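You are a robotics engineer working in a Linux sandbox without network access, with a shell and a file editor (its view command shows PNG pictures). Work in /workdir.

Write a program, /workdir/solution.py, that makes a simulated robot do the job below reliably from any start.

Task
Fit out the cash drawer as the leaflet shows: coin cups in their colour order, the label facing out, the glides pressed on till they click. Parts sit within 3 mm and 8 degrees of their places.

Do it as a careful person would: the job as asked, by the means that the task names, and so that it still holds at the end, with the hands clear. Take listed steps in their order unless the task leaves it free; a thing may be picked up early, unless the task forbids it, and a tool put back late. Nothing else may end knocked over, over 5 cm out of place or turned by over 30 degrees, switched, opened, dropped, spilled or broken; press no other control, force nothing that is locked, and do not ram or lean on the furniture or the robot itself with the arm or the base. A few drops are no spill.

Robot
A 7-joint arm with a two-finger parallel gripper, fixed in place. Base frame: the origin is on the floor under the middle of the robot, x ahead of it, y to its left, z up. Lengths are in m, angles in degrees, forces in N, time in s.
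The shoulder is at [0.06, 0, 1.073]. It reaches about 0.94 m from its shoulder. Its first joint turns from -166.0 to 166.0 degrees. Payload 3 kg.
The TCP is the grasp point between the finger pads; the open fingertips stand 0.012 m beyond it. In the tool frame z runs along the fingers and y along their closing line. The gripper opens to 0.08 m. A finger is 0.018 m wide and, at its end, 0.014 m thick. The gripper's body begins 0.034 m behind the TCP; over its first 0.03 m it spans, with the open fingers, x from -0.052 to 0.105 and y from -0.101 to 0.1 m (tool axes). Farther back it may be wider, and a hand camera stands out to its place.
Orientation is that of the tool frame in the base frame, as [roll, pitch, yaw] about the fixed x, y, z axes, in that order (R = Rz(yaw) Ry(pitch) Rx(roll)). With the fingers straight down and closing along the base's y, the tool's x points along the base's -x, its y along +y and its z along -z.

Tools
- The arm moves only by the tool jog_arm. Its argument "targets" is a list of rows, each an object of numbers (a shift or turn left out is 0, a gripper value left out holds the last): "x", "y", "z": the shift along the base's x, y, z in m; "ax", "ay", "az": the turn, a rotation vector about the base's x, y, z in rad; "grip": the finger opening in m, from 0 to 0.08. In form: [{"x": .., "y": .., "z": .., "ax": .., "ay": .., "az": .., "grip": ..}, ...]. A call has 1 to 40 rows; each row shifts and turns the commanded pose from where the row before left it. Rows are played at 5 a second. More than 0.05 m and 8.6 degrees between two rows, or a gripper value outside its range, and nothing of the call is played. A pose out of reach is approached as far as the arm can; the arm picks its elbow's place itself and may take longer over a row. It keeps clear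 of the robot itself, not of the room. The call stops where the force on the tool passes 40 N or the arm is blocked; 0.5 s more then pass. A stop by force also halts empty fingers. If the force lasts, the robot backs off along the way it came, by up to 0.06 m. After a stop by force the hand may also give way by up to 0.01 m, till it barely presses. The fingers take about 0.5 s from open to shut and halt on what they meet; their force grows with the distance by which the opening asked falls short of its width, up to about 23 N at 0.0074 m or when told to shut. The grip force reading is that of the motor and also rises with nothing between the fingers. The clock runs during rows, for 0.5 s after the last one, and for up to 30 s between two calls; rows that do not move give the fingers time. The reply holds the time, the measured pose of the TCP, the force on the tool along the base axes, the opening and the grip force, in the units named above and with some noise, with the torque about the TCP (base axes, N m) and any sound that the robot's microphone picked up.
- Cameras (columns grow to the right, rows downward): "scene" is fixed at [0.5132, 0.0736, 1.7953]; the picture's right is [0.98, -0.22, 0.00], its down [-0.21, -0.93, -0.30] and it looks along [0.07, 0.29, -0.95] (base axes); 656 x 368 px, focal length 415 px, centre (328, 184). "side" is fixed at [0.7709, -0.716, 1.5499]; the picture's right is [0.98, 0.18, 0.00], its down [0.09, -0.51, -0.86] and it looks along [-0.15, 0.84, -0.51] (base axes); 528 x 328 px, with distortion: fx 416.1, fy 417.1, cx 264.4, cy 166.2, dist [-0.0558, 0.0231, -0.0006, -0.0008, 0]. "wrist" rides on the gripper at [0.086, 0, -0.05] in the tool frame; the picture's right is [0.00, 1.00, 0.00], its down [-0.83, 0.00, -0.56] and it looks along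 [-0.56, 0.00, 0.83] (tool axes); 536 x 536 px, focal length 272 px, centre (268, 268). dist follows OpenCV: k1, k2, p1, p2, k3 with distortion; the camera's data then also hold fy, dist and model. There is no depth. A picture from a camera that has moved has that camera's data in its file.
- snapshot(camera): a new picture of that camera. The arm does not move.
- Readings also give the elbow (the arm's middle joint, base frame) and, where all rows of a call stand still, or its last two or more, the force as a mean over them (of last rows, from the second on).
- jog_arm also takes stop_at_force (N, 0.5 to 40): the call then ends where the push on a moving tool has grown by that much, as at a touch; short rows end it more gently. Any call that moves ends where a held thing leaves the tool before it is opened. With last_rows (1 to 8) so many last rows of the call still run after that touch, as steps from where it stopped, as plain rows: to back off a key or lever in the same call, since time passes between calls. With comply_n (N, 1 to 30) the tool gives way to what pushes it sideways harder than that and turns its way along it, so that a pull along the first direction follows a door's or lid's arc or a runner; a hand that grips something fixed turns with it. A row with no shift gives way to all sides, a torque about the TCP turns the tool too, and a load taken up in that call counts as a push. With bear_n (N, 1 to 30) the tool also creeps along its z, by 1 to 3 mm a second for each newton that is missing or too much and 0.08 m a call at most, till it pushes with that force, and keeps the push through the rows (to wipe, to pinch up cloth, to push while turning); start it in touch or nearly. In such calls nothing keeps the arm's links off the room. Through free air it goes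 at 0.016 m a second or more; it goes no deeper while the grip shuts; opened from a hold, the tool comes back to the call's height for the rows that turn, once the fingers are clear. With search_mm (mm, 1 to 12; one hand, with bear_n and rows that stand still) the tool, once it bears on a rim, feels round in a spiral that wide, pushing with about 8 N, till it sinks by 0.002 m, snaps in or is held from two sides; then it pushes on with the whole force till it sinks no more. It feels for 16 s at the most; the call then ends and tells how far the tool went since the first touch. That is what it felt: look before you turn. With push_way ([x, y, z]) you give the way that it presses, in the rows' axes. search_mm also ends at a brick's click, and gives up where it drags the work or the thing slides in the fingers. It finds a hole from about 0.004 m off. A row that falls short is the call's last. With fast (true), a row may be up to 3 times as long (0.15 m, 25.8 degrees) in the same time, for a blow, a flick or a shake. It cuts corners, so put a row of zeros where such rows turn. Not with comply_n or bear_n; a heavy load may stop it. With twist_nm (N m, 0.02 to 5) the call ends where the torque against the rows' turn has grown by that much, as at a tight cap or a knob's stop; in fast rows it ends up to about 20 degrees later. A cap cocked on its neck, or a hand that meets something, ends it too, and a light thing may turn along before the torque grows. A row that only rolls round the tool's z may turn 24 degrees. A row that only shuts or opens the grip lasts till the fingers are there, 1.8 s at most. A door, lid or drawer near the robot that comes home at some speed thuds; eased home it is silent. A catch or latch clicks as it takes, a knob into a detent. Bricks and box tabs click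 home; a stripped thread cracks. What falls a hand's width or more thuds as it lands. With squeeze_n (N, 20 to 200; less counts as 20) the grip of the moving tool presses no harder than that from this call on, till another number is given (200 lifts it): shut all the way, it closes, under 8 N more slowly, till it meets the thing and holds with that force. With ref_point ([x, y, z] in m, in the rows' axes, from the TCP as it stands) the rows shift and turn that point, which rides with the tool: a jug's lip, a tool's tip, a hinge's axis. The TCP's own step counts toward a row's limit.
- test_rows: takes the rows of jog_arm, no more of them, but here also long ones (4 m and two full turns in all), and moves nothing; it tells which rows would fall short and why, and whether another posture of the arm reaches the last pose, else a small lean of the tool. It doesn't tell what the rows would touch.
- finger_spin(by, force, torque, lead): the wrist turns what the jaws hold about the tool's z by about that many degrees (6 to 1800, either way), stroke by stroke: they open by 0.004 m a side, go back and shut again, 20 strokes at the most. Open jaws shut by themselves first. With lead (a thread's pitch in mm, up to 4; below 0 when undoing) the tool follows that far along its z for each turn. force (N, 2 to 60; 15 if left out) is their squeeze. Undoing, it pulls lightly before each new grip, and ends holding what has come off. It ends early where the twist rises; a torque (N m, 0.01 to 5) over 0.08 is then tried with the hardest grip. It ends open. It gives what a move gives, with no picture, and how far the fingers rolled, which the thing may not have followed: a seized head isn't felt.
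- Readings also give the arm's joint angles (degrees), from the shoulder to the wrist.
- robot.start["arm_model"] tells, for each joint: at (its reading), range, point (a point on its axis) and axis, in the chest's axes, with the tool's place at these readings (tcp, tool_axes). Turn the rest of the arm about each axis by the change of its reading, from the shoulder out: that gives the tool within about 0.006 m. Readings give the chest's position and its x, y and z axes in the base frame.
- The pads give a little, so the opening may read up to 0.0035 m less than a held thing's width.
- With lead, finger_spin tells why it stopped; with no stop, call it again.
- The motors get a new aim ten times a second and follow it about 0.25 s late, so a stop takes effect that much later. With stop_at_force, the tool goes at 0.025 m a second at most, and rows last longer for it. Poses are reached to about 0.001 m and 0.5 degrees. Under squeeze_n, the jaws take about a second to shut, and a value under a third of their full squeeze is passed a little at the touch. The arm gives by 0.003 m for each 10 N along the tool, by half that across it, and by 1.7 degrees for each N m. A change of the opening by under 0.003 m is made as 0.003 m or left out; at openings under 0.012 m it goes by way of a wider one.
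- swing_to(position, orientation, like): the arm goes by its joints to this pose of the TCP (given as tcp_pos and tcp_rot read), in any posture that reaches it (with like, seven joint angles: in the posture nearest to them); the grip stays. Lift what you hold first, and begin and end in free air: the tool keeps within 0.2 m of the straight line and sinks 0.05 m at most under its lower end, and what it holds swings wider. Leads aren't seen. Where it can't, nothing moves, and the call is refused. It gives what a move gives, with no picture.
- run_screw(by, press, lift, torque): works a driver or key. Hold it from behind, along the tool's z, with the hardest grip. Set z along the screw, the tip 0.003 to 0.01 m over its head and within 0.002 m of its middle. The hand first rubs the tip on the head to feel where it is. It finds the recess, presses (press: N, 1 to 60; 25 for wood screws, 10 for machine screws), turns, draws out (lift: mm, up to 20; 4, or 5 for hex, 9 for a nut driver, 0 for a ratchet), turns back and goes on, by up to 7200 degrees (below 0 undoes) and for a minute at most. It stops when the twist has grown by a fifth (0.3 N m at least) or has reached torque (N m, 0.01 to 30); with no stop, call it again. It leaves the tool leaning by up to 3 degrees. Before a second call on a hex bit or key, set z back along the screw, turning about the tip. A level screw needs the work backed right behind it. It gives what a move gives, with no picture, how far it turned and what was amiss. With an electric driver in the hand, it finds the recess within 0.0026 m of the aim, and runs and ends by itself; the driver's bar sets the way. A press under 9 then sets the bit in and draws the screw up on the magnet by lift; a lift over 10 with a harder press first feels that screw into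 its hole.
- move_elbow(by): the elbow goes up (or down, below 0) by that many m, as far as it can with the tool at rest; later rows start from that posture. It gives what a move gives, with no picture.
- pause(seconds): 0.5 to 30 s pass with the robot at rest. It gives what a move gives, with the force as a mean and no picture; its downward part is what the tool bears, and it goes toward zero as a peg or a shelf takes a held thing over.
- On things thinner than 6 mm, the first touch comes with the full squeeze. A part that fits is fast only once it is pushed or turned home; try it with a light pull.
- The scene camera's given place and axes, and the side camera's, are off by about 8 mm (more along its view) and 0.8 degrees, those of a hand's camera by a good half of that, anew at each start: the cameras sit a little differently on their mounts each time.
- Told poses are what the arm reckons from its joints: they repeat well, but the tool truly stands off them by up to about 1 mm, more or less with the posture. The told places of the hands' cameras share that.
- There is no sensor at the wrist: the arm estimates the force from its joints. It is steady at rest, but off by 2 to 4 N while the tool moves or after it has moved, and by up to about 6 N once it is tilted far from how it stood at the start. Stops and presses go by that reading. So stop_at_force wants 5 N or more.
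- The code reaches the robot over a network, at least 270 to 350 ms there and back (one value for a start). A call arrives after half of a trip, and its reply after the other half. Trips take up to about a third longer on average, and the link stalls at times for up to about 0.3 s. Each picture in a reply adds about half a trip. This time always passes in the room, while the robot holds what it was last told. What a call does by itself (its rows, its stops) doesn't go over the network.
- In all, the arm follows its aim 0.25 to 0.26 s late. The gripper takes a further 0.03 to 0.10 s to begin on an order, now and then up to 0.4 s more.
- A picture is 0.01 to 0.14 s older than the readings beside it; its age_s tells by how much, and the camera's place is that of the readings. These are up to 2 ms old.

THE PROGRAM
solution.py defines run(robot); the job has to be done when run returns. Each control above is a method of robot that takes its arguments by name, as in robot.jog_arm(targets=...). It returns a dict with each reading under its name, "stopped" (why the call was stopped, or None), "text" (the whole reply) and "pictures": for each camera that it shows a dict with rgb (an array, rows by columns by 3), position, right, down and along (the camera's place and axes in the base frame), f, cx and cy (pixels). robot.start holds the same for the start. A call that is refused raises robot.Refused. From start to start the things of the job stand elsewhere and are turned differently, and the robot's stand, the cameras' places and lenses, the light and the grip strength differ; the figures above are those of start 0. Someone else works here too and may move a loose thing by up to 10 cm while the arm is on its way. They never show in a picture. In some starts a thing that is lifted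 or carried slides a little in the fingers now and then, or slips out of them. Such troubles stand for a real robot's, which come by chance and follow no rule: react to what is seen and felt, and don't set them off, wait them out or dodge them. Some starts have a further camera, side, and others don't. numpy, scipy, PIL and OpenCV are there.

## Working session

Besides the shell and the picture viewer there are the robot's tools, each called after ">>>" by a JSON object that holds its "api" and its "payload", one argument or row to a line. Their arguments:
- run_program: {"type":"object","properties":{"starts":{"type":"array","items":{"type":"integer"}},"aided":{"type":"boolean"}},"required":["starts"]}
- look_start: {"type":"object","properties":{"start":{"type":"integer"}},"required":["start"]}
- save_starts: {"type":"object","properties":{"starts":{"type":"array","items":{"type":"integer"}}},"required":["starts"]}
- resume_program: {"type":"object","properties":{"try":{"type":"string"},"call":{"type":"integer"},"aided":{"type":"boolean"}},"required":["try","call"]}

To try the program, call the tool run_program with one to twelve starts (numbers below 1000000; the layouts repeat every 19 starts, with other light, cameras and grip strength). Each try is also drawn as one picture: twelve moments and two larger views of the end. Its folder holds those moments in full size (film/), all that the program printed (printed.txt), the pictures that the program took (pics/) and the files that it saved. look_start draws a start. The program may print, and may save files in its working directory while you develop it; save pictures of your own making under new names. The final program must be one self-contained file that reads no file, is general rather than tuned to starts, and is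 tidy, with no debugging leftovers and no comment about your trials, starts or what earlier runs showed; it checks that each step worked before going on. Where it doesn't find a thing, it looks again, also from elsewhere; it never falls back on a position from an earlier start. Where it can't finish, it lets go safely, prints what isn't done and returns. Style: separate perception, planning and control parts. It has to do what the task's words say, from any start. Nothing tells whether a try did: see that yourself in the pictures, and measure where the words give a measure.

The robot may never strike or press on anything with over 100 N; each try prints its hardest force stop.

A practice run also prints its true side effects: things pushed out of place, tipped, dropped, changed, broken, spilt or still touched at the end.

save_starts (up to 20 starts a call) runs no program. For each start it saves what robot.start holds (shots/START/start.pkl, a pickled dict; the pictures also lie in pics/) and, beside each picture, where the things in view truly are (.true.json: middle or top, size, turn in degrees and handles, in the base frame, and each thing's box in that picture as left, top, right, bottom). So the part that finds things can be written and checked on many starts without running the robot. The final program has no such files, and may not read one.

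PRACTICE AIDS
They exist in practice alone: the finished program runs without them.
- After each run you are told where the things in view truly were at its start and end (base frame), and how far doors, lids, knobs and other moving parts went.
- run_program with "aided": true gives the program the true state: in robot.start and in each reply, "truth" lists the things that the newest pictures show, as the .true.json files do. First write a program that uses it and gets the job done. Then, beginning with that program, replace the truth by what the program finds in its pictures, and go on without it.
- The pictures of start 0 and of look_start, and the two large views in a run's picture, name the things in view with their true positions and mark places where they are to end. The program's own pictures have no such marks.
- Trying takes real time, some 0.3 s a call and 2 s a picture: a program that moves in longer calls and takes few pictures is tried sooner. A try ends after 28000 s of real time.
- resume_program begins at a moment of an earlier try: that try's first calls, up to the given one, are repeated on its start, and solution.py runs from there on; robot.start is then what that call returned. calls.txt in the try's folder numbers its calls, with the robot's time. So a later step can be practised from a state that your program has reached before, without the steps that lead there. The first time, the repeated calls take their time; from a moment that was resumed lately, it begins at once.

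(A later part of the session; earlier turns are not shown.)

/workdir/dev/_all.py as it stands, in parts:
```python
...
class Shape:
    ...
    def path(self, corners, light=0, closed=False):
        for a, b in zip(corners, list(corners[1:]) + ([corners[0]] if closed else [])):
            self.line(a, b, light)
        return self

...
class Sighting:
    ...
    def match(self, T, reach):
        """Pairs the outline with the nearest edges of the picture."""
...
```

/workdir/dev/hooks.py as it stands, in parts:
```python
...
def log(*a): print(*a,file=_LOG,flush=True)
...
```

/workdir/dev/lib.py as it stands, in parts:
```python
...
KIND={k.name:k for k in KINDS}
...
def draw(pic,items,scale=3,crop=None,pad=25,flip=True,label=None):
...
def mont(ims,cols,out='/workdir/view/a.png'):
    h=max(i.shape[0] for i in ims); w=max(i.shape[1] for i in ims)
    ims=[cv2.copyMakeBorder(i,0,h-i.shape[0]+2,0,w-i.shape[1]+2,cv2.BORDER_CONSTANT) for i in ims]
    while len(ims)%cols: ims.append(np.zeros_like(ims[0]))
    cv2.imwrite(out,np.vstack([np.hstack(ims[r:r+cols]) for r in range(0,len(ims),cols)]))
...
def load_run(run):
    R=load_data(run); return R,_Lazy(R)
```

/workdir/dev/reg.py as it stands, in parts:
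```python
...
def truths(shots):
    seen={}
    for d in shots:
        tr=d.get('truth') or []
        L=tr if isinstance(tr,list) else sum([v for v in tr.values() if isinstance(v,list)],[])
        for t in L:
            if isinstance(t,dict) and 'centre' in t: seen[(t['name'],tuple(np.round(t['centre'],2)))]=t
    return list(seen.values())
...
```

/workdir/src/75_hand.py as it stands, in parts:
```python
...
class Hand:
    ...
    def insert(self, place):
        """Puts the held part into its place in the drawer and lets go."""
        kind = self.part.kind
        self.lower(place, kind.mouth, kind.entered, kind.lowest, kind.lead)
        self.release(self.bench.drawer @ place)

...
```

```bash
cd /workdir; cat > dev/pl.sh <<'P'
#!/bin/bash
for r in "$@"; do echo == $r; grep -E "DROPPED|RESULT|PLATE|FACES|EDGES|SQUARED|INSERTED|TUG|SETBACK in (sight|take|laying|lower|tug|fetch|travel|square)|left the tool|passed its limit|Traceback" /workdir/runs/$r/log.txt | grep -v injected | sed "s/  */ /g; s/array//g; s/SETBACK in//; s/est-true/e-t/; s/\. / /g; s/\.\]/]/g; s/cross divider/X/g; s/long divider/L/g; s/[(),']//g; s/\[ /[/g" | cut -c1-${W:-130}; done
P
chmod +x dev/pl.sh; dev/pl.sh 033_start75; grep -n "limit\|118" runs/033_start75/log.txt | cut -c1-250 | head
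```

```text
== 033_start75
 DROPPED label [-110 -195 91] row 2 of 7
 PLATE label pics 15 [63. -129. 31] x [-1  -0.02 0.03] z [0.03 -0.21 0.98] e-t [172.46 65.93 6.65] tilt 0
 FACES 0
  laying_out the fallen label cant be gripped where it lies
 TUG label [67 -132 62] [25 -25 0]
 PLATE label pics 18 [-1. -125. 32] x [1  -0  0.01] z [-0.01 -0.06 1 ] e-t [108.66 69.25 7.76] tilt 0
 FACES 0
  laying_out the fallen label cant be gripped where it lies
  tug the label is hemmed in
 PLATE label pics 21 [3. -193. 26] x [1. 0. -0] z [0  -0.84 0.55] e-t [112.8 1.51 1.52] tilt 0
 FACES 0
  laying_out the fallen label cant be gripped where it lies
 TUG label [3 -193 49] [0 35 0]
 PLATE label pics 24 [-0. -126. 21] x [1  -0.01 0.01] z [-0.01 -0.12 0.99] e-t [109.1 68.49 -3.29] tilt 0
 FACES 0
  laying_out the fallen label cant be gripped where it lies
  tug the label is hemmed in
 PLATE label pics 27 [-90. -127. 27] x [0.98 0.01 -0.2 ] z [-0.2  0.16 -0.97] e-t [19.28 67.25 3.04] tilt 0
 FACES 0
  laying_out the fallen label cant be gripped where it lies
 TUG label [-92 -132 63] [-13 -32 0]
 PLATE label pics 30 [37. -124. 79] x [-0.99 0  -0.13] z [-0.13 -0.04 0.99] e-t [146.61 70.47 54.6 ] tilt 0
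 FACES 0
  laying_out the fallen label cant be gripped where it lies
 TUG label [37 -124 113] [-0 -35 0]
 PLATE label pics 33 [-91. -125. 35] x [1  0  -0.05] z [0.05 0.11 0.99] e-t [18.21 69.62 10.69] tilt 0
 FACES 0
  laying_out the fallen label cant be gripped where it lies
 TUG label [-91 -125 67] [-13 -32 0]
 PLATE label pics 36 [-1. -125. 22] x [1  0.01 -0.01] z [0.01 -0.09 1 ] e-t [108.66 69.16 -1.83] tilt 0
 FACES 0
  laying_out the fallen label cant be gripped where it lies
  tug the label is hemmed in
 PLATE label pics 39 [-285. -44. 70] x [-0. -1. 0] z [0.31 -0  0.95] e-t [-176 150.11 46.17] tilt 0
 FACES 0
 EDGES at [0 -3 19] w 50.0 tilt 72 to [305 -249 6]
  take the fingers missed the label
  take the fingers missed the label
 PLATE label pics 42 False
 INSERTED label [-0.07 -0.2 13.17 0.1 0.16 0.13]
  fetch the label cant be gripped where it is
 TUG label [-92 -124 69] [-0 -35 0]
[230] jog_arm 18 {bear_n: 8.0} [-91.7 -130.33 68.61] F [-1.2 -1.4 -0.8] op 0.0 stops so far: 1 the hardest at 118 N | stopped in r
RESULT LOST label True the fingers missed the label 192
 DROPPED L [-215 -51 110] row 10 of 22
 PLATE L pics 48 [-223. -64. 52] x [0.45 0.9  0.01] z [0.89 -0.45 0.06] e-t [-1.68 -1.32 0.38] tilt 88
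 FACES 0
 EDGES at [34 3 22] w 44.0 tilt 0 to [316 -248 6]
 PLATE L pics 51 [283. -245. 1] x [1. 0. 0] z [0  -1  0.02] e-t [-1.05 0.26 -0.2 ] tilt 90
 FACES 48
 SQUARED [0.02 -0.17 -2.16 -0.2 -0.02 0 ] tcp [0.22 -0 48.11]
 INSERTED L [-0.43 0.06 -1.5 0.1 -0.1 -0.24]
RESULT ok L True 78
 DROPPED X [-125 -45 111] row 8 of 12
 PLATE X pics 56 [-110. -12. 54] x [-0.18 0.91 -0.37] z [0.68 0.39 0.62] e-t [-1.11 0.62 -0.43] tilt 53
 FACES 26
 SQUARED [0.05 0.05 4.08 0.1 -0.11 -0 ] tcp [-0.43 -0 26.21]
 INSERTED X [0.27 0.02 0.2 0 0 -0.04]
RESULT ok X True 50
 DROPPED X [-252 -88 67] row 1 of 21
 PLATE X pics 61 [-256. -246. 8] x [-1  -0  0.03] z [0.01 0.93 0.36] e-t [-3.8 -178.56 -19.48] tilt 0
 FACES 0
 EDGES at [-0 8 22] w 44.0 tilt 21 to [290 -249 10]
  take the fingers met something over the X
  take the fingers met something over the X
 PLATE X pics 64 [-31. -147. 26] x [1  0.01 0.02] z [-0.01 -0.42 0.91] e-t [-31.33 -99.42 -2.02] tilt 0
 FACES 18
  take the fingers missed the X
  take the fingers missed the X
 PLATE X pics 67 False
 PLATE X pics 70 False
 INSERTED X [-0.22 -0.23 0.37 -0.1 0.1 0.06]
RESULT ok X True 100
143:[118] jog_arm 1  [ -90.93 -132.1   117.01] F [0.4, -1.4, -0.4] op 0.0 
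277:[230] jog_arm 18 {'bear_n': 8.0} [ -91.7  -130.33   68.61] F [-1.2, -1.4, -0.8] op 0.0 stops so far: 1, the hardest at 118 N | stopped in row 6: the force on the tool passed its limit at 118 N (the readings are from after the stop); the commanded
278:[231] jog_arm 5  [ -91.92 -129.97  108.91] F [-0.3, -0.3, -0.5] op 0.0 stops so far: 1, the hardest at 118 N
280:[232] jog_arm 1  [ -92.06 -130.12  109.61] F [0.0, -1.8, -0.7] op 0.0 stops so far: 1, the hardest at 118 N
281:[233] jog_arm 8  [-332.47 -108.89   88.61] F [-0.9, -0.5, -0.9] op 0.0 stops so far: 1, the hardest at 118 N
282:[234] jog_arm 1  [-332.26 -108.82   88.71] F [-0.8, -0.4, -1.0] op 0.015 stops so far: 1, the hardest at 118 N
285:[237] jog_arm 13 {'stop_at_force': 8.0} [-331.62  -52.46   57.71] F [-1.0, 0.2, -0.7] op 0.015 stops so far: 1, the hardest at 118 N
286:[238] jog_arm 5 {'stop_at_force': 8.0} [-331.9   -52.46   49.31] F [0.1, 0.5, 0.8] op 0.015 stops so far: 1, the hardest at 118 N
287:[239] jog_arm 4 {'stop_at_force': 8.0} [-332.33  -52.46   39.31] F [-1.6, -1.0, -0.4] op 0.015 stops so far: 1, the hardest at 118 N
288:[240] jog_arm 4 {'stop_at_force': 8.0} [-332.19  -52.61   33.21] F [-0.1, -0.1, -0.6] op 0.015 stops so far: 1, the hardest at 118 N
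```

```bash
cd /workdir; W=105 dev/pl.sh 033_start72 033_start73 033_start74 | grep -v "laying_out\|FACES 0" | uniq | sed 's/the fingers //; s/ over the.*//'
```

```text
== 033_start72
 DROPPED label [-92 -124 108] row 7 of 7
 PLATE label pics 15 [-87. -152. 1] x [1  -0.02 0.01] z [-0.02 -1  0.01] e-t [-0.09 0.54 -0.16] tilt 90
 EDGES at [-0 10 19] w 50.0 tilt 0 to [305 -250 12]
 PLATE label pics 18 [305. -247. 1] x [1  0.01 0.02] z [0.01 -1  -0.01] e-t [-0.51 0.71 -0.23] tilt 90
 EDGES at [-0 10 19] w 50.0 tilt 0 to [305 -250 12]
 PLATE label pics 21 [305. -248. 0] x [1  0.01 0.01] z [0.01 -1  -0.01] e-t [-0.25 0.93 -0.82] tilt 90
 EDGES at [-0 10 19] w 50.0 tilt 0 to [305 -250 12]
 PLATE label pics 24 [305. -248. 1] x [1  0.01 0 ] z [0.01 -1  0.01] e-t [-0.21 1.24 -0.2 ] tilt 90
 EDGES at [-0 10 19] w 50.0 tilt 0 to [305 -250 12]
[151] jog_arm 8 [305.29 -249.6 32.14] F [0.9 1.7 -1.5] op 0.0 stopped in row 8: the held thing left the t
  travel the arm was stopped on its way
 PLATE label pics 27 [304. -245. 1] x [1  -0  0.01] z [-0. -1. -0] e-t [-0.38 0.81 -0.5 ] tilt 90
 EDGES at [-0 10 19] w 50.0 tilt 0 to [305 -250 12]
 PLATE label pics 30 [305. -248. 1] x [1  0.01 0.01] z [0.01 -1  0 ] e-t [-0.41 0.71 -0.13] tilt 90
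 EDGES at [-0 10 19] w 50.0 tilt 0 to [305 -250 12]
[198] jog_arm 8 [305.08 -249.95 32.24] F [-1.4 1.0 -0.2] op 0.0 stopped in row 8: the held thing left the
  travel the arm was stopped on its way
[199] jog_arm 10 [305.22 -249.95 38.64] F [-1.1 0.5 -0.6] op 0.0 stopped in row 1: the held thing left th
 PLATE label pics 33 [303. -249. 1] x [1  0.05 0 ] z [0.05 -1  -0 ] e-t [-0.35 1 -0.11] tilt 90
 EDGES at [-0 10 19] w 50.0 tilt 0 to [305 -250 12]
 PLATE label pics 36 [305. -248. 1] x [1  -0  0.02] z [-0  -1  -0.02] e-t [-0.28 0.56 -0.1 ] tilt 90
 EDGES at [-0 10 19] w 50.0 tilt 0 to [305 -250 12]
 PLATE label pics 39 [305. -247. 1] x [1  0.01 0.01] z [0.01 -1  -0.01] e-t [-0.54 0.36 -0.46] tilt 90
 EDGES at [-0 10 19] w 50.0 tilt 0 to [305 -250 12]
 PLATE label pics 42 [305. -248. 1] x [1. 0. 0] z [0. -1. -0] e-t [-0.33 0.35 -0.33] tilt 90
 EDGES at [-0 10 19] w 50.0 tilt 0 to [305 -250 12]
RESULT LOST label True capped 269
 DROPPED L [-20 -47 111] row 20 of 22
 PLATE L pics 46 [-28. -47. 53] x [0.97 0.16 -0.19] z [0.19 -0.02 0.98] e-t [0.53 0.84 -0.28] tilt 11
 FACES 62
 SQUARED [-0.02 -0.15 0.42 -0.3 0.05 -0 ] tcp [-0.17 0 27.94]
 INSERTED L [0.71 -0.2 0.3 0.1 -0.1 0.01]
RESULT ok L True 51
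 DROPPED X [-195 -67 111] row 4 of 12
 PLATE X pics 51 [-44. -47. 53] x [-1  0  -0.08] z [0.08 0.01 -1 ] e-t [-43.74 -0.11 24.54] tilt 0
 TUG X [-44 -47 95] [13 32 0]
 PLATE X pics 54 [-9. 86. 80] x [1  0.03 -0.05] z [-0.06 0.5  -0.86] e-t [-9.52 132.63 51.76] tilt 0
 TUG X [-11 81 116] [-13 -32 0]
 PLATE X pics 57 False
 PLATE X pics 60 [-178. 2. 31] x [-0  -1  -0.01] z [0.72 -0.01 0.7 ] e-t [-3.49 53.93 18.67] tilt 110
 TUG X [-178 2 60] [-7 7 0]
 PLATE X pics 63 [-34. -42. 68] x [-1. 0. -0] z [-0  0.19 0.98] e-t [-34.39 4.97 39.95] tilt 0
 FACES 60
  take missed the X
 PLATE X pics 66 False
 PLATE X pics 69 False
 INSERTED X [0.99 -0.04 0.63 -0 -0.1 -0.09]
RESULT ok X True 136
 PLATE X pics 74 False
 PLATE X pics 77 False
 DROPPED X [-292 -74 90] row 2 of 25
 PLATE X pics 81 [-178. -1. 31] x [-0.01 -1  -0.01] z [0.72 -0.01 0.69] e-t [-3.91 51.11 18.95] tilt 110
 TUG X [-178 -1 60] [-7 7 0]
 PLATE X pics 84 [-37. 94. 70] x [-1  0.01 -0.01] z [-0.01 -0.39 0.92] e-t [33.97 93.22 42.26] tilt 0
 FACES 17
  take missed the X
 PLATE X pics 87 [-76. 2. 29] x [0. 1. -0] z [0.16 -0  0.99] e-t [-4.37 1.51 0.45] tilt 0
 FACES 15
 SQUARED [1.31 1.36 -20.15 1.6 -1.54 -0.02] tcp [-0.52 -0 48.84]
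[589] jog_arm 15 [4.51 9.5 147.74] F [2.0 -1.3 -1.3] op 0.002 stops so far: 1 the hardest at 60 N | stopp
  travel the arm was stopped on its way
  lower the arm was stopped on its way
 PLATE X pics 90 [-47. 89. 32] x [0.97 0.25 0 ] z [-0.07 0.29 -0.95] e-t [-48.05 80.66 -41.46] tilt 1
  tug the X is hemmed in
 PLATE X pics 93 [-49. 85. 42] x [0.97 0.21 0.11] z [0.03 0.34 -0.94] e-t [-50.23 76.54 -30.7 ] tilt 1
 TUG X [-49 85 86] [13 -32 0]
 PLATE X pics 96 [-11. -62. 26] x [0.97 0.25 0 ] z [-0.01 0.04 1 ] e-t [-38.86 -9.06 -1.73] tilt 0
 FACES 7
 SQUARED [-0.62 0.09 -19.23 0.1 0.65 0 ] tcp [53.93 0 54.54]
  lower the X does not go in
 PLATE X pics 102 [-35. 4. 8] x [0.72 0.69 0 ] z [0.69 -0.72 0.07] e-t [0.61 1.82 0.43] tilt 90
 TUG X [-35 4 22] [10 0 0]
 PLATE X pics 105 [71. 5. 60] x [0  -0.93 -0.36] z [0.04 0.36 -0.93] e-t [0.37 -38.55 -15.75] tilt 21
 TUG X [71 5 129] [10 0 0]
RESULT LOST X True capped 265
== 033_start73
 DROPPED label [-104 -177 108] row 4 of 7
 PLATE label pics 15 [-62. -148. 1] x [0.98 0.18 -0 ] z [-0.18 0.98 -0.03] e-t [-0.11 0.1 0.4 ] tilt 90
 TUG label [-62 -148 15] [-4 -9 0]
 PLATE label pics 18 [-64. -154. 2] x [0.99 0.16 0.03] z [-0.16 0.99 -0.02] e-t [-0.55 -0.03 0.7 ] tilt 9
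 TUG label [-64 -154 16] [-9 -4 0]
 PLATE label pics 21 [-71. -155. 2] x [0.99 0.11 -0.01] z [-0.11 0.99 -0.02] e-t [-0.16 0.24 0.87] tilt 9
 TUG label [-71 -155 15] [-10 0 0]
 PLATE label pics 24 [-80. -154. 2] x [0.99 0.11 0.01] z [-0.11 0.99 -0.05] e-t [-0.58 0.01 1.11] tilt 90
 TUG label [-80 -154 16] [-9 -4 0]
 PLATE label pics 27 [-87. -155. 2] x [0.99 0.11 -0.01] z [-0.11 0.99 -0.02] e-t [-0.68 0.02 0.96] tilt 9
 TUG label [-87 -155 16] [10 0 0]
 PLATE label pics 30 [-78. -154. 2] x [0.99 0.11 0.02] z [-0.1  0.99 -0.04] e-t [-0.48 0.08 0.9 ] tilt 90
 TUG label [-78 -154 16] [-9 -4 0]
 PLATE label pics 33 [-85. -156. 2] x [1  0.07 0.01] z [-0.07 1  -0.03] e-t [-0.62 0.57 0.77] tilt 90
 EDGES at [-0 -10 19] w 50.0 tilt 0 to [305 -250 12]
 PLATE label pics 36 [305. -247. 1] x [1. 0. -0] z [-0  1  -0.01] e-t [-0.04 0.17 0.35] tilt 90
 TUG label [305 -247 14] [10 0 0]
 PLATE label pics 39 [316. -246. 2] x [1  -0  0.01] z [0  1  -0.01] e-t [-1.22 0.35 0.63] tilt 90
 TUG label [316 -246 15] [10 0 0]
 PLATE label pics 42 [325. -245. 1] x [1  -0  0.01] z [0  1  -0.02] e-t [-1.1 0.47 0.5 ] tilt 90
 TUG label [325 -245 15] [-9 4 0]
 PLATE label pics 45 [319. -241. 2] x [1  -0  0.01] z [0. 1. -0] e-t [-0.16 0.41 0.85] tilt 90
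 TUG label [319 -241 15] [-10 0 0]
 DROPPED L [-78 -48 110] row 17 of 22
 PLATE L pics 49 [-78. -62. 43] x [0.85 0.47 -0.23] z [0.51 -0.84 0.17] e-t [0.13 1.07 0.73] tilt 83
 FACES 6
 SQUARED [-0.08 0.08 -4.09 0.1 0.1 0 ] tcp [-104 0 46.02]
 INSERTED L [2.97 0.13 10.64 -0.1 0.2 -0.03]
  take met something
  fetch met something
 PLATE L pics 55 [4. -46. 51] x [0.99 -0  0.17] z [-0.17 -0  0.99] e-t [-1.28 -0.1 -0.14] tilt 10
 FACES 74
 SQUARED [0.03 -0.05 0.15 -0.1 -0.06 0 ] tcp [25.93 0 28.12]
 INSERTED L [-0.51 0.07 -0.1 0 0 -0.03]
RESULT ok L True 113
 DROPPED X [-107 -34 111] row 9 of 12
 PLATE X pics 60 [-97. -14. 40] x [-0.04 0.94 -0.34] z [1  0.04 0.01] e-t [-0.58 0.16 0.13] tilt 91
 EDGES at [-59 3 22] w 44.0 tilt 20 to [201 -248 6]
 PLATE X pics 63 [260. -247. 2] x [1  -0.01 0.02] z [-0.01 -1  0.02] e-t [-0.17 0.79 -0.68] tilt 90
 FACES 48
  travel the arm was stopped on its way
 PLATE X pics 66 [41. -116. 54] x [0.69 0.73 -0 ] z [-0.73 0.69 -0.03] e-t [-0.47 1.08 0.37] tilt 90
 EDGES at [-59 -7 22] w 44.0 tilt 0 to [350 -249 9]
 PLATE X pics 69 [289. -247. 3] x [-1  0  -0.01] z [-0  -1  0.02] e-t [-0.86 0.79 0.36] tilt 90
 FACES 48
 SQUARED [-0.02 -0.08 -2.12 -0.1 0.02 -0 ] tcp [0.41 -0 47.32]
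  lower the X does not go in
 PLATE X pics 75 [-26. 92. 73] x [1  0.02 -0.05] z [-0.06 0.44 -0.9 ] e-t [45.67 98.72 14.32] tilt 22
 TUG X [-26 92 111] [-13 -32 0]
 PLATE X pics 78 False
  fetch the X cant be gripped where it is
 TUG X [15 -132 61] [-13 -32 0]
 PLATE X pics 81 [-72. -6. 59] x [0.01 0.94 -0.34] z [-0.15 0.34 0.93] e-t [-0.42 1.06 -0.27] tilt 22
 FACES 61
 SQUARED [-0.04 -0.1 -0.35 -0.2 0.08 -0 ] tcp [-0.75 0 28.42]
  lower the X does not go in
RESULT LOST X True capped 364
== 033_start74
 DROPPED label [-110 -195 109] row 3 of 7
 PLATE label pics 15 [-1. -125. 20] x [1  -0.01 0 ] z [-0  -0.08 1 ] e-t [108 69.09 -3.63] tilt 1
  tug the label is hemmed in
 PLATE label pics 18 [-3. -126. 24] x [0.95 0.12 -0.27] z [0.28 -0.05 0.96] e-t [105.9 68.01 -0.41] tilt 
 TUG label [-3 -131 61] [-0 -20 0]
 PLATE label pics 21 [30. -122. 75] x [-1  0.01 -0.03] z [-0.03 -0.02 1 ] e-t [138.59 72.06 50.82] tilt 1
 TUG label [30 -122 107] [-0 -35 0]
 PLATE label pics 24 [-88. -125. 34] x [1  0.01 -0.04] z [-0.04 -0.1  -0.99] e-t [20.74 69.8 10.45] tilt 
 TUG label [-88 -125 66] [-13 -32 0]
[110] jog_arm 12 {stop_at_force: 8.0} [-87.92 -124.36 65.22] F [-1.8 -0.4 0.1] op 0.0 stops so far: 1 the
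 PLATE label pics 27 [-1. -125. 20] x [1  0.01 -0.03] z [0.03 -0.08 1 ] e-t [107.82 69.22 -3.54] tilt 1
  tug the label is hemmed in
 PLATE label pics 30 [-91. -125. 34] x [1  0.01 -0.03] z [-0.03 -0.11 -0.99] e-t [17.68 69.71 10.21] tilt
 TUG label [-91 -125 66] [-13 -32 0]
 PLATE label pics 33 [-0. -125. 20] x [1  0  0.02] z [-0.02 -0.07 1 ] e-t [108.37 69.17 -4.08] tilt 1
  tug the label is hemmed in
 PLATE label pics 36 [-94. -128. 30] x [0.99 -0.01 0.16] z [-0.16 -0.1  0.98] e-t [14.41 66.05 6.12] tilt
 TUG label [-91 -132 65] [25 -25 0]
 PLATE label pics 39 [-210. -124. 69] x [-0.01 -1  -0.01] z [0.09 -0.01 1 ] e-t [-101.35 70.85 44.58] til
 EDGES at [0 -7 21] w 50.0 tilt 70 to [305 -251 8]
  take missed the label
 PLATE label pics 42 False
 INSERTED label [0.45 -0.12 12.54 -0.17 -0.03 0.11]
RESULT ok label True 196
 DROPPED L [-1 -47 110] row 21 of 22
 PLATE L pics 48 [-19. -49. 52] x [0.98 0.12 -0.18] z [0.18 -0.02 0.98] e-t [-0.31 0.09 0.53] tilt 11
 FACES 74
 SQUARED [0.08 0 -0.17 -0 -0.15 -0 ] tcp [-0.11 -0 28.42]
 INSERTED L [0.75 0.03 -0 -0.1 0.1 0.15]
RESULT ok L True 49
 DROPPED X [-213 -75 79] row 2 of 12
 PLATE X pics 53 [-188. -51. 17] x [0. 1. -0] z [1  -0  -0.07] e-t [-9.6 1.64 5.92] tilt 118
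 TUG X [-188 -51 31] [4 -9 0]
 PLATE X pics 56 [-188. -55. 17] x [-0. 1. 0] z [-1  -0  0.03] e-t [-9 1.22 5.88] tilt 118
 TUG X [-188 -55 30] [4 9 0]
 PLATE X pics 59 [-180. -49. 12] x [-0  1  -0.01] z [0.87 -0.01 -0.49] e-t [-1.23 0.76 0.85] tilt 118
 TUG X [-180 -49 37] [-4 -9 0]
 PLATE X pics 62 False
 PLATE X pics 65 [-189. -49. 16] x [-0. 1. 0] z [0.99 0  -0.13] e-t [-10.03 0.79 5.54] tilt 118
 INSERTED X [0.49 -0.19 0.4 -0.1 -0 -0.16]
RESULT ok X True 108
 DROPPED X [-215 -64 83] row 6 of 23
 PLATE X pics 71 [-207. -46. 23] x [-0.02 1  -0.01] z [0.98 0.02 0.17] e-t [-0.17 -1.23 0.9 ] tilt 82
 TUG X [-207 -46 40] [-18 8 0]
 PLATE X pics 74 [-224. -35. 22] x [0  1  0.01] z [1  -0  0.09] e-t [-0.67 1.91 3.13] tilt 90
 EDGES at [-0 10 22] w 44.0 tilt 5 to [290 -249 12]
  take missed the X
 PLATE X pics 77 [-437. 43. -1] x [0. -1. 0] z [-1  -0  0.02] e-t [-234.23 79.99 -21.92] tilt 103
 TUG X [-437 43 13] [10 0 0]
 PLATE X pics 80 [-272. -54. 18] x [-0. -1. 0] z [-1  0  0.1] e-t [-69.13 -17.12 -2.74] tilt 103
 TUG X [-272 -54 34] [10 0 0]
 PLATE X pics 83 [-286. -231. 11] x [-1. -0. -0] z [-0  0.93 0.36] e-t [-83.07 -193.94 -10.11] tilt 103
 EDGES at [0 8 22] w 44.0 tilt 21 to [290 -249 10]
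  take missed the X
 PLATE X pics 86 [-234. -29. 46] x [-0  1  0.01] z [0.36 0.01 -0.93] e-t [-30.91 7.91 24.74] tilt 103
 TUG X [-234 -29 79] [0 10 0]
 PLATE X pics 89 [-179. 9. 37] x [0  -1  0.03] z [0.66 0.03 0.75] e-t [23.33 45.79 16.11] tilt 103
 TUG X [-179 9 69] [-7 -7 0]
 PLATE X pics 92 [-165. -9. 69] x [-0  -1  0.01] z [0.04 -0.01 -1 ] e-t [12.02 35.16 54.48] tilt 130
 TUG X [-165 -9 104] [-25 25 0]
 PLATE X pics 95 [-313. -55. 18] x [-0. 1. -0] z [-1  -0  -0.09] e-t [-109.91 -18.13 -3.23] tilt 103
 TUG X [-313 -55 33] [10 0 0]
 PLATE X pics 98 [-167. -7. 73] x [0.03 1  -0.05] z [0.18 -0.06 -0.98] e-t [35.38 29.47 52.22] tilt 103
 TUG X [-167 -7 112] [-25 25 0]
 PLATE X pics 101 [-154. -21. 71] x [0. 1. -0] z [0.43 -0  -0.9 ] e-t [22.9 23.24 56.55] tilt 130
 TUG X [-154 -21 104] [-35 0 0]
RESULT LOST X True missed the X 208
```

```bash
cd /workdir; cat src/30_pictures.py | sed -n 1,186p; grep -n "def settle" -A14 src/35_search.py; grep -n "def painted" -A18 src/45_colours.py; grep -n "def surface_colours" -A10 src/45_colours.py
```

```text
# ----------------------------------------------------------------------------
# Perception: pictures, and fitting shapes to their edges
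# ----------------------------------------------------------------------------

GAMMA = 2.2


class Picture:
    """A camera picture with its pose and, for the hand camera, the hand that shows in it."""

    def __init__(self, data, tool=None, opening=None):
        self.rgb = np.asarray(data["rgb"])
        self.size = np.array(self.rgb.shape[1::-1])
        u, _, vt = np.linalg.svd(np.c_[data["right"], data["down"], data["along"]])
        self.told = np.eye(4)
        self.told[:3, :3] = u @ vt
        self.told[:3, 3] = 1000 * np.asarray(data["position"])
        self.camera = self.told
        self.focal = np.array([data["f"], data.get("fy", data["f"])])
        self.centre = np.array([data["cx"], data["cy"]]) - 0.5
        self.distortion = data.get("dist")
        self.tool, self.opening = tool, opening
        self.blockers = [] if tool is None else [(finger_shape(opening), tool)]
        self.tone = np.sqrt(self.rgb.astype(np.float32) + 8) * 16
        self.linear = (self.rgb.astype(np.float32) + 8) ** GAMMA
        self._gradients = {}

    def mounted(self, correction):
        """Applies the correction of the camera's mount."""
        self.camera = self.told @ correction
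        return self

    @property
    def eye(self):
        return self.camera[:3, 3]

    def pixels(self, local):
        """Pixels of points given in the camera's frame."""
        n = local[..., :2] / np.maximum(local[..., 2:], 1e-3)
        if self.distortion is not None:
            r2 = np.minimum((n ** 2).sum(-1, keepdims=True), 1.5)
            n = n * (1 + self.distortion[0] * r2 + self.distortion[1] * r2 ** 2)
        return n * self.focal + self.centre

    def project(self, points):
        return self.pixels(apply(inverse(self.camera), points))

    def rays(self, pixels):
        n = (np.asarray(pixels, float) - self.centre) / self.focal
        return np.concatenate([n, np.ones_like(n[..., :1])], -1) @ self.camera[:3, :3].T

    def on_level(self, pixels, z):
        """Where the rays through the pixels meet the level z."""
        rays = self.rays(pixels)
        return self.eye + rays * (z - self.eye[2]) / np.minimum(rays[..., 2:], -1e-6)

    def inside(self, pixels, border=5):
        return ((pixels > border) & (pixels < self.size - 1 - border)).all(-1)

    def shows(self, points, others=()):
        """Which points lie in the picture with neither the hand nor the other things before them."""
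        shown = self.inside(self.project(points))
        for shape, T in itertools.chain(self.blockers, others):
            back = inverse(T)
            shown[shown] = ~shape.hides(apply(back, points[shown]), apply(back, self.eye), shape.margin)
        return shown

    def colours(self, points):
        """The colours at points of the base frame."""
        px = self.project(points).astype(np.float32).reshape(-1, points.shape[-2], 2)
        return cv2.remap(self.rgb, px, None, cv2.INTER_LINEAR).reshape(points.shape).astype(np.float32)

    def gradients(self, blur):
        """Products of the colour gradients (xx, xy, yy), and the gradient of brightness."""
        if blur not in self._gradients:
            smooth = cv2.GaussianBlur(self.tone, (0, 0), blur)
            gx, gy = (cv2.Sobel(smooth, cv2.CV_32F, *d) / 8 for d in ((1, 0), (0, 1)))
            self._gradients[blur] = (np.dstack([(a * b).mean(2) for a, b in ((gx, gx), (gx, gy), (gy, gy))]),
                                     np.dstack([gx.mean(2), gy.mean(2)]))
        return self._gradients[blur]

    def contrast(self, pixels, normals, lights, blur):
        """From 0 to 1: how clearly an edge with these normals and lights passes through the pixels."""
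        px = pixels.astype(np.float32).reshape(-1, pixels.shape[-2], 2)
        g, slope = (cv2.remap(m, px, None, cv2.INTER_LINEAR).reshape(pixels.shape[:-1] + (-1,))
                    for m in self.gradients(blur))
        nx, ny = normals[..., 0], normals[..., 1]
        across = g[..., 0] * nx * nx + 2 * g[..., 1] * nx * ny + g[..., 2] * ny * ny
        clear = np.sqrt(np.maximum(across - 2 * (g[..., 0] + g[..., 2] - across), 0))
        clear = np.where(lights * (slope[..., 0] * nx + slope[..., 1] * ny) < 0, 0.1 * clear, clear)
        return clear / (clear + 6.0 / (0.8 + blur))

    def edges_near(self, pixels, normals, lights, reach):
        """For each pixel, the distance along its normal to the edge that stands out, and its strength."""
        taps = span(reach + 1.5, 0.5)
        along = normals[:, ::-1] * (1, -1)
        px = (pixels[:, None, None] + taps[:, None, None] * normals[:, None, None]
              + span(2, 1)[:, None] * along[:, None, None])
        samples = cv2.remap(self.linear, px.astype(np.float32).reshape(len(px), -1, 2), None,
                            cv2.INTER_CUBIC, borderMode=cv2.BORDER_REPLICATE)
        profile = samples.reshape(len(px), len(taps), -1, 3).mean(2)
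        rise = (profile[:, 4:] - profile[:, :-4] + profile[:, 3:-1] - profile[:, 1:-3]) / 3
        slope, taps = np.sqrt((rise ** 2).mean(2)), taps[3:-3]
        left, mid, right = slope[:, :-2], slope[:, 1:-1], slope[:, 2:]
        level = np.maximum(profile[:, 3:-3].mean(2), 1.0)
        merit = np.where((mid >= left) & (mid > right), mid, 0) * 8 / GAMMA * level ** (0.5 / GAMMA - 1)
        merit[lights[:, None] * rise[:, 1:-1].sum(2) < 0] = 0
        best = (np.sqrt(merit) * np.exp(-0.5 * (taps / (0.8 * reach)) ** 2)).argmax(1)
        left, mid, right, merit = (a[np.arange(len(px)), best] for a in (left, mid, right, merit))
        fine = 0.25 * (left - right) / np.minimum(left - 2 * mid + right, -1e-6)
        return taps[best] + np.clip(fine, -0.25, 0.25), merit


class Sighting:
    """The part of a shape's outline that shows in a picture when the shape stands at a pose."""

    def __init__(self, picture, shape, T, others=()):
        self.picture = picture
        points, tangents, lights = shape.outline(apply(inverse(T), picture.eye))
        self.total = len(points)
        shown = picture.shows(apply(T, points), others)
        self.points, self.tangents, self.lights = points[shown], tangents[shown], lights[shown]

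    def image(self, T):
        """Pixels and their normals for a pose, or for a stack of poses, in the base frame."""
        local = inverse(self.picture.camera) @ T
        R, t = np.swapaxes(local[..., :3, :3], -1, -2), local[..., None, :3, 3]
        pixels = self.picture.pixels(self.points @ R + t)
        run = self.picture.pixels((self.points + 0.1 * self.tangents) @ R + t) - pixels
        return pixels, unit(run[..., ::-1] * (1, -1))

    def scores(self, poses, blur):
        """Mean edge contrast along the outline for each pose."""
        if len(self.points) == 0:
            return np.zeros(len(poses))
        chunks = np.array_split(poses, 1 + len(poses) * len(self.points) // 200000)
        return np.concatenate([self.picture.contrast(*self.image(c), self.lights, blur).mean(1) for c in chunks])

    def match(self, T, reach):
        """Pairs the outline with the nearest edges of the picture."""
        self.pixels, self.normals = self.image(T)
        self.distance, self.strength = np.zeros(0), np.zeros(0)
        if len(self.points):
            self.distance, self.strength = self.picture.edges_near(self.pixels, self.normals, self.lights, reach)
        self.weight = np.clip((self.strength - 1.0) / 4.0, 0, 1)
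        return self

    def misfit(self, T):
        pixels = self.picture.pixels(apply(inverse(self.picture.camera) @ T, self.points))
        return ((pixels - self.pixels) * self.normals).sum(1) - self.distance


class Fit:
    """What a fit found: its parameters, their covariance, and how much of the outline lay on edges."""

    def __init__(self, x, covariance, good):
        self.x, self.covariance = x, covariance
        self.count, self.support = int(good.sum()), good.sum() / max(len(good), 1)
        self.merit = self.support ** 2 * self.count


def fit_edges(views, placement, prior, start=None, reaches=(4, 2.5, 2)):
    """Finds the parameters that lay shapes on the pictures' edges.

    views are (picture, shape, hiding things); placement(x) gives one pose for each of them;
    prior is the spread that each parameter is expected to have about zero.
    """
    prior = np.asarray(prior, float)
    x = np.zeros(len(prior)) if start is None else np.array(start, float)
    for reach in reaches:
        seen = [Sighting(p, shape, T, others).match(T, reach)
                for (p, shape, others), T in zip(views, placement(x))]

        def misfit(at):
            return np.concatenate([s.misfit(T) for s, T in zip(seen, placement(at))])

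        trust = np.concatenate([s.weight for s in seen])
        error = misfit(x)
        J = np.stack([(misfit(x + 0.01 * e) - error) / 0.01 for e in np.eye(len(x))], 1)
        step = np.zeros(len(x))
        for scale in np.geomspace(reach / 2, reach / 4, 8):
            w = 2.0 * trust / (1 + ((error + J @ step) / scale) ** 2) ** 2
            H = J.T @ (J * w[:, None]) + np.diag(prior ** -2)
            step = -np.linalg.solve(H, J.T @ (w * error) + x / prior ** 2)
        x, error = x + step, error + J @ step
    return Fit(x, np.linalg.inv(H), (abs(error) < 1.0) & (trust > 0.2))
53:def settle(pictures, shape, T, prior, others=(), reaches=(4, 2.5, 2), pivot=(0, 0, 0)):
54-    """Refines a shape's pose; prior is its spread along and about the shape's own axes. Gives the pose and the fit."""
55-    def placement(x):
56-        return [T @ about(pivot, x)] * len(pictures)
57-
58-    fit = fit_edges([(picture, shape, others) for picture in pictures], placement, np.maximum(prior, 1e-3), reaches=reaches)
59-    return placement(fit.x)[0], fit
11:def painted(rgb, name, strictness=1.0):
12-    """Which of the white-balanced pixels have a colour."""
13-    hsv = cv2.cvtColor((rgb / 255).astype(np.float32).reshape(-1, 1, 3), cv2.COLOR_RGB2HSV).reshape(rgb.shape)
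14-    low, high = np.reshape(PAINTS[name], (3, 2)).T
15-    if name == "brass":    # where it mirrors the wood it is deeper and redder
16-        hsv[..., 0] += 6 * ((hsv[..., 1] > 0.75) & (hsv[..., 0] < low[0]))
17-    hsv[..., 0] = low[0] + (hsv[..., 0] - low[0]) % 360
18-    return ((hsv >= low * (1, strictness, 1)) & (hsv <= high)).all(-1)
19-
20-
21-def surface_colours(pictures, T, points, others=()):
22-    """The colours at those of a thing's points that show in the pictures."""
23-    points = apply(T, points)
24-    return np.vstack([p.colours(points)[p.shows(points, others)] for p in pictures])
25-
26-
27-def paint_of(pictures, kind, T, others, white):
28-    """Which of its kind's colours a part's main body shows at this pose, or None."""
29-    core = kind.middle + grid(*[span(0.3, 0.15)] * 3) * np.ptp(kind.shape.corners[0], axis=0)
21:def surface_colours(pictures, T, points, others=()):
22-    """The colours at those of a thing's points that show in the pictures."""
23-    points = apply(T, points)
24-    return np.vstack([p.colours(points)[p.shows(points, others)] for p in pictures])
25-
26-
27-def paint_of(pictures, kind, T, others, white):
28-    """Which of its kind's colours a part's main body shows at this pose, or None."""
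29-    core = kind.middle + grid(*[span(0.3, 0.15)] * 3) * np.ptp(kind.shape.corners[0], axis=0)
30-    colours = surface_colours(pictures, T, core, others) / white
31-    share, name = max((painted(colours, name).mean(), name) for name in kind.paints) if len(colours) else (0, None)
```

```bash
cd /workdir; cat > dev/q33.py <<'P'
from q10 import *
import re
def plate_cases(prefix):
    for run in sorted(r for r in os.listdir('/workdir/runs') if r.startswith(prefix)):
        for l in open(f'/workdir/runs/{run}/log.txt'):
            m=re.match(r'\s+PLATE (.*) pics (\d+)',l) or re.match(r'CASE (.*) (\d+)',l)
            if m and 'pull' not in l: yield run,m.group(1),int(m.group(2))
if __name__=='__main__':
    ims=[]
    for a in sys.argv[1:]:
        run,i=a.split(':'); i=int(i); R,P=load_run('033_start'+run); n,T=R['shots'][i]['overlay'][0]; k=KIND[n]
        for j in (0,1): ims.append(draw(P[i+j],[(k.sheet,T)],scale=330,label=f'{run} {i+j}'))
    mont(ims,4)
P
grep -n "def draw" -A16 dev/lib.py dev/reg.py | cut -c1-220 | head -30; python dev/q33.py 75:15 72:51 72:60 74:53 74:77 72:87
```

```text
dev/lib.py:14:def draw(pic,items,scale=3,crop=None,pad=25,flip=True,label=None):
dev/lib.py-15-    px=[]
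dev/lib.py-16-    for it in items:
dev/lib.py-17-        s=Sighting(pic,*it); px.append(s.image(it[1])[0])
dev/lib.py-18-    if crop is None:
dev/lib.py-19-        a=np.vstack(px+[np.zeros((0,2))]); crop=(0,0,*pic.size) if len(a)==0 else (*np.maximum(a.min(0)-pad,0).astype(int),*np.minimum(a.max(0)+pad,pic.size).astype(int))
dev/lib.py-20-    if scale>20: scale=scale/max(crop[2]-crop[0],crop[3]-crop[1])
dev/lib.py-21-    im=cv2.resize(pic.rgb[crop[1]:crop[3],crop[0]:crop[2],::-1],None,fx=scale,fy=scale,interpolation=cv2.INTER_CUBIC)
dev/lib.py-22-    for a,c in zip(px,itertools.cycle([(0,0,255),(0,255,0),(255,0,255),(255,255,0)])):
dev/lib.py-23-        for q in (a-crop[:2]+.5)*scale-.5: cv2.circle(im,tuple((q*16).round().astype(int)),13,c,-1,cv2.LINE_AA,4)
dev/lib.py-24-    if flip: im=np.ascontiguousarray(im[::-1,::-1])
dev/lib.py-25-    if label is not None: cv2.putText(im,str(label),(3,13),0,.45,(0,255,255),1)
dev/lib.py-26-    return im
dev/lib.py-27-def mont(ims,cols,out='/workdir/view/a.png'):
dev/lib.py-28-    h=max(i.shape[0] for i in ims); w=max(i.shape[1] for i in ims)
dev/lib.py-29-    ims=[cv2.copyMakeBorder(i,0,h-i.shape[0]+2,0,w-i.shape[1]+2,cv2.BORDER_CONSTANT) for i in ims]
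dev/lib.py-30-    while len(ims)%cols: ims.append(np.zeros_like(ims[0]))
```

View /workdir/view/a.png

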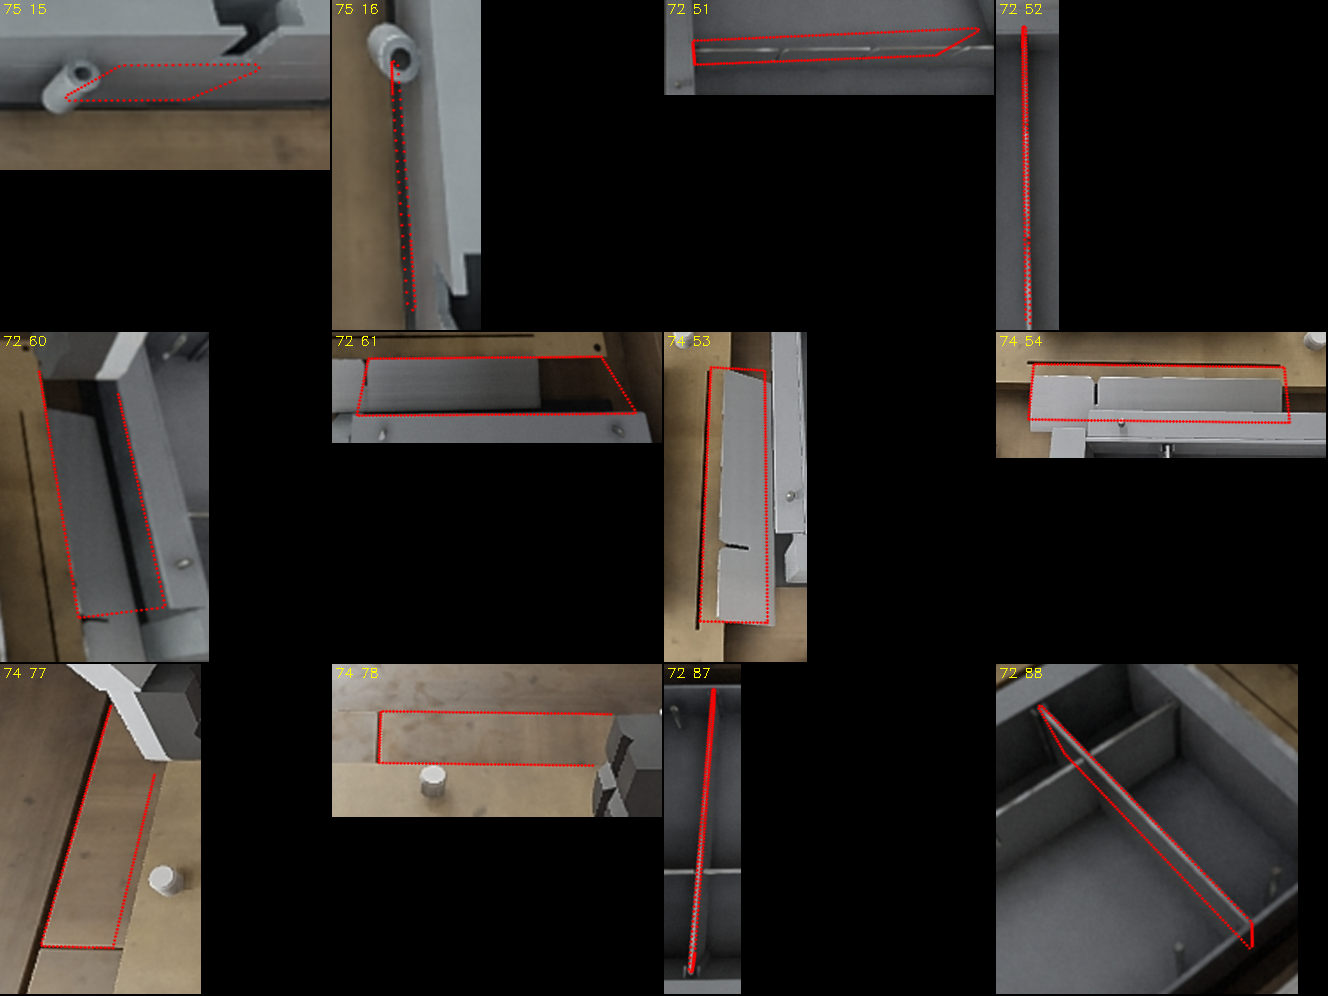

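```bash
cd /workdir; nproc; free -g | head -2; sed -n 1,10p src/45_colours.py; sed -n 1,52p src/35_search.py | grep -n "def sweep" -A26; python - <<'P'
import sys; sys.path.insert(0,'dev')
from q33 import *
R,P=load_run('033_start74'); print([t for t in truths(R['shots'][53:56]) if 'div' in t['name']][:2]); print(len(list(plate_cases('033'))),len(list(plate_cases('029'))))
P
```

```text
2
               total        used        free      shared  buff/cache   available
Mem:               3           0           3           0           0           3
# ----------------------------------------------------------------------------
# Perception: colours, and the leaflet
# ----------------------------------------------------------------------------

# For each colour: its ranges of hue, saturation and brightness.
PAINTS = {"red": (335, 378, 0.35, 1, 0.03, 2), "yellow": (38, 70, 0.38, 1, 0.03, 2), "green": (80, 170, 0.22, 1, 0.03, 2),
          "blue": (195, 255, 0.28, 1, 0.03, 2), "brass": (33, 52, 0.48, 1, 0.1, 2), "white": (0, 361, 0, 0.22, 0.35, 2),
          "black": (0, 361, 0, 0.3, 0, 0.25), "pale": (0, 361, 0, 0.4, 0.1, 2)}


1:def sweep(pictures, shape, frame, region, levels, yaws, cell, blur, count=6, others=(), apart=(12, 12)):
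2-    """The likeliest upright poses of a shape in a region (x0, x1, y0, y1) of a frame, by its edges.
3-
4-    Gives (evidence, pose) pairs, the best first, that lie this far apart along the shape's x or y.
5-    """
6-    pad = int(np.linalg.norm(np.vstack(shape.corners)[:, :2], axis=1).max() / cell) + 3
7-    xs, ys = (low + cell * np.arange(-pad, int((high - low) / cell) + 1 + pad) for low, high in (region[:2], region[2:]))
8-    nx, ny, ground = len(xs) - 2 * pad, len(ys) - 2 * pad, grid(xs, ys, [0]).reshape(len(xs), len(ys), 3)
9-    storey = max(cell, 3.0)
10-
11-    @functools.cache
12-    def layer(picture, height):
13-        points = apply(frame, ground + height * storey * Z)
14-        shown = picture.shows(points[::2, ::2].reshape(-1, 3), others).reshape(points[::2, ::2].shape[:2])
15-        pixels = picture.project(points)
16-        runs = [(picture.project(points + 0.1 * axis) - pixels).astype(np.float32) for axis in frame[:3, :3].T]
17-        return pixels, runs, shown.repeat(2, 0).repeat(2, 1)[:len(xs), :len(ys)]
18-
19-    @functools.cache
20-    def response(picture, height, heading, light):
21-        pixels, runs, shown = layer(picture, height)
22-        run = runs[2] if heading is None else math.cos(heading) * runs[0] + math.sin(heading) * runs[1]
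23-        return np.where(shown, picture.contrast(pixels, unit(run[..., ::-1] * (1, -1)), light, blur) - 0.25, 0).astype(np.float32)
24-
25-    best, choice = np.full((nx, ny), -np.inf), np.zeros((nx, ny, 2))
26-    for yaw in yaws:
27-        turn = upright(0, 0, 0, yaw)
[{'name': 'long divider', 'centre': [0.51, 0.354, 0.768], 'size': [0.284, 0.002, 0.044], 'yaw': -45.0, 'tilt': 0, 'foot_top_z': [0.746, 0.79]}, {'name': 'cross divider', 'centre': [0.379, 0.477, 0.751], 'size': [0.198, 0.002, 0.044], 'yaw': 45.0, 'tilt': 118, 'foot_top_z': [0.74, 0.762]}]
92 14
```

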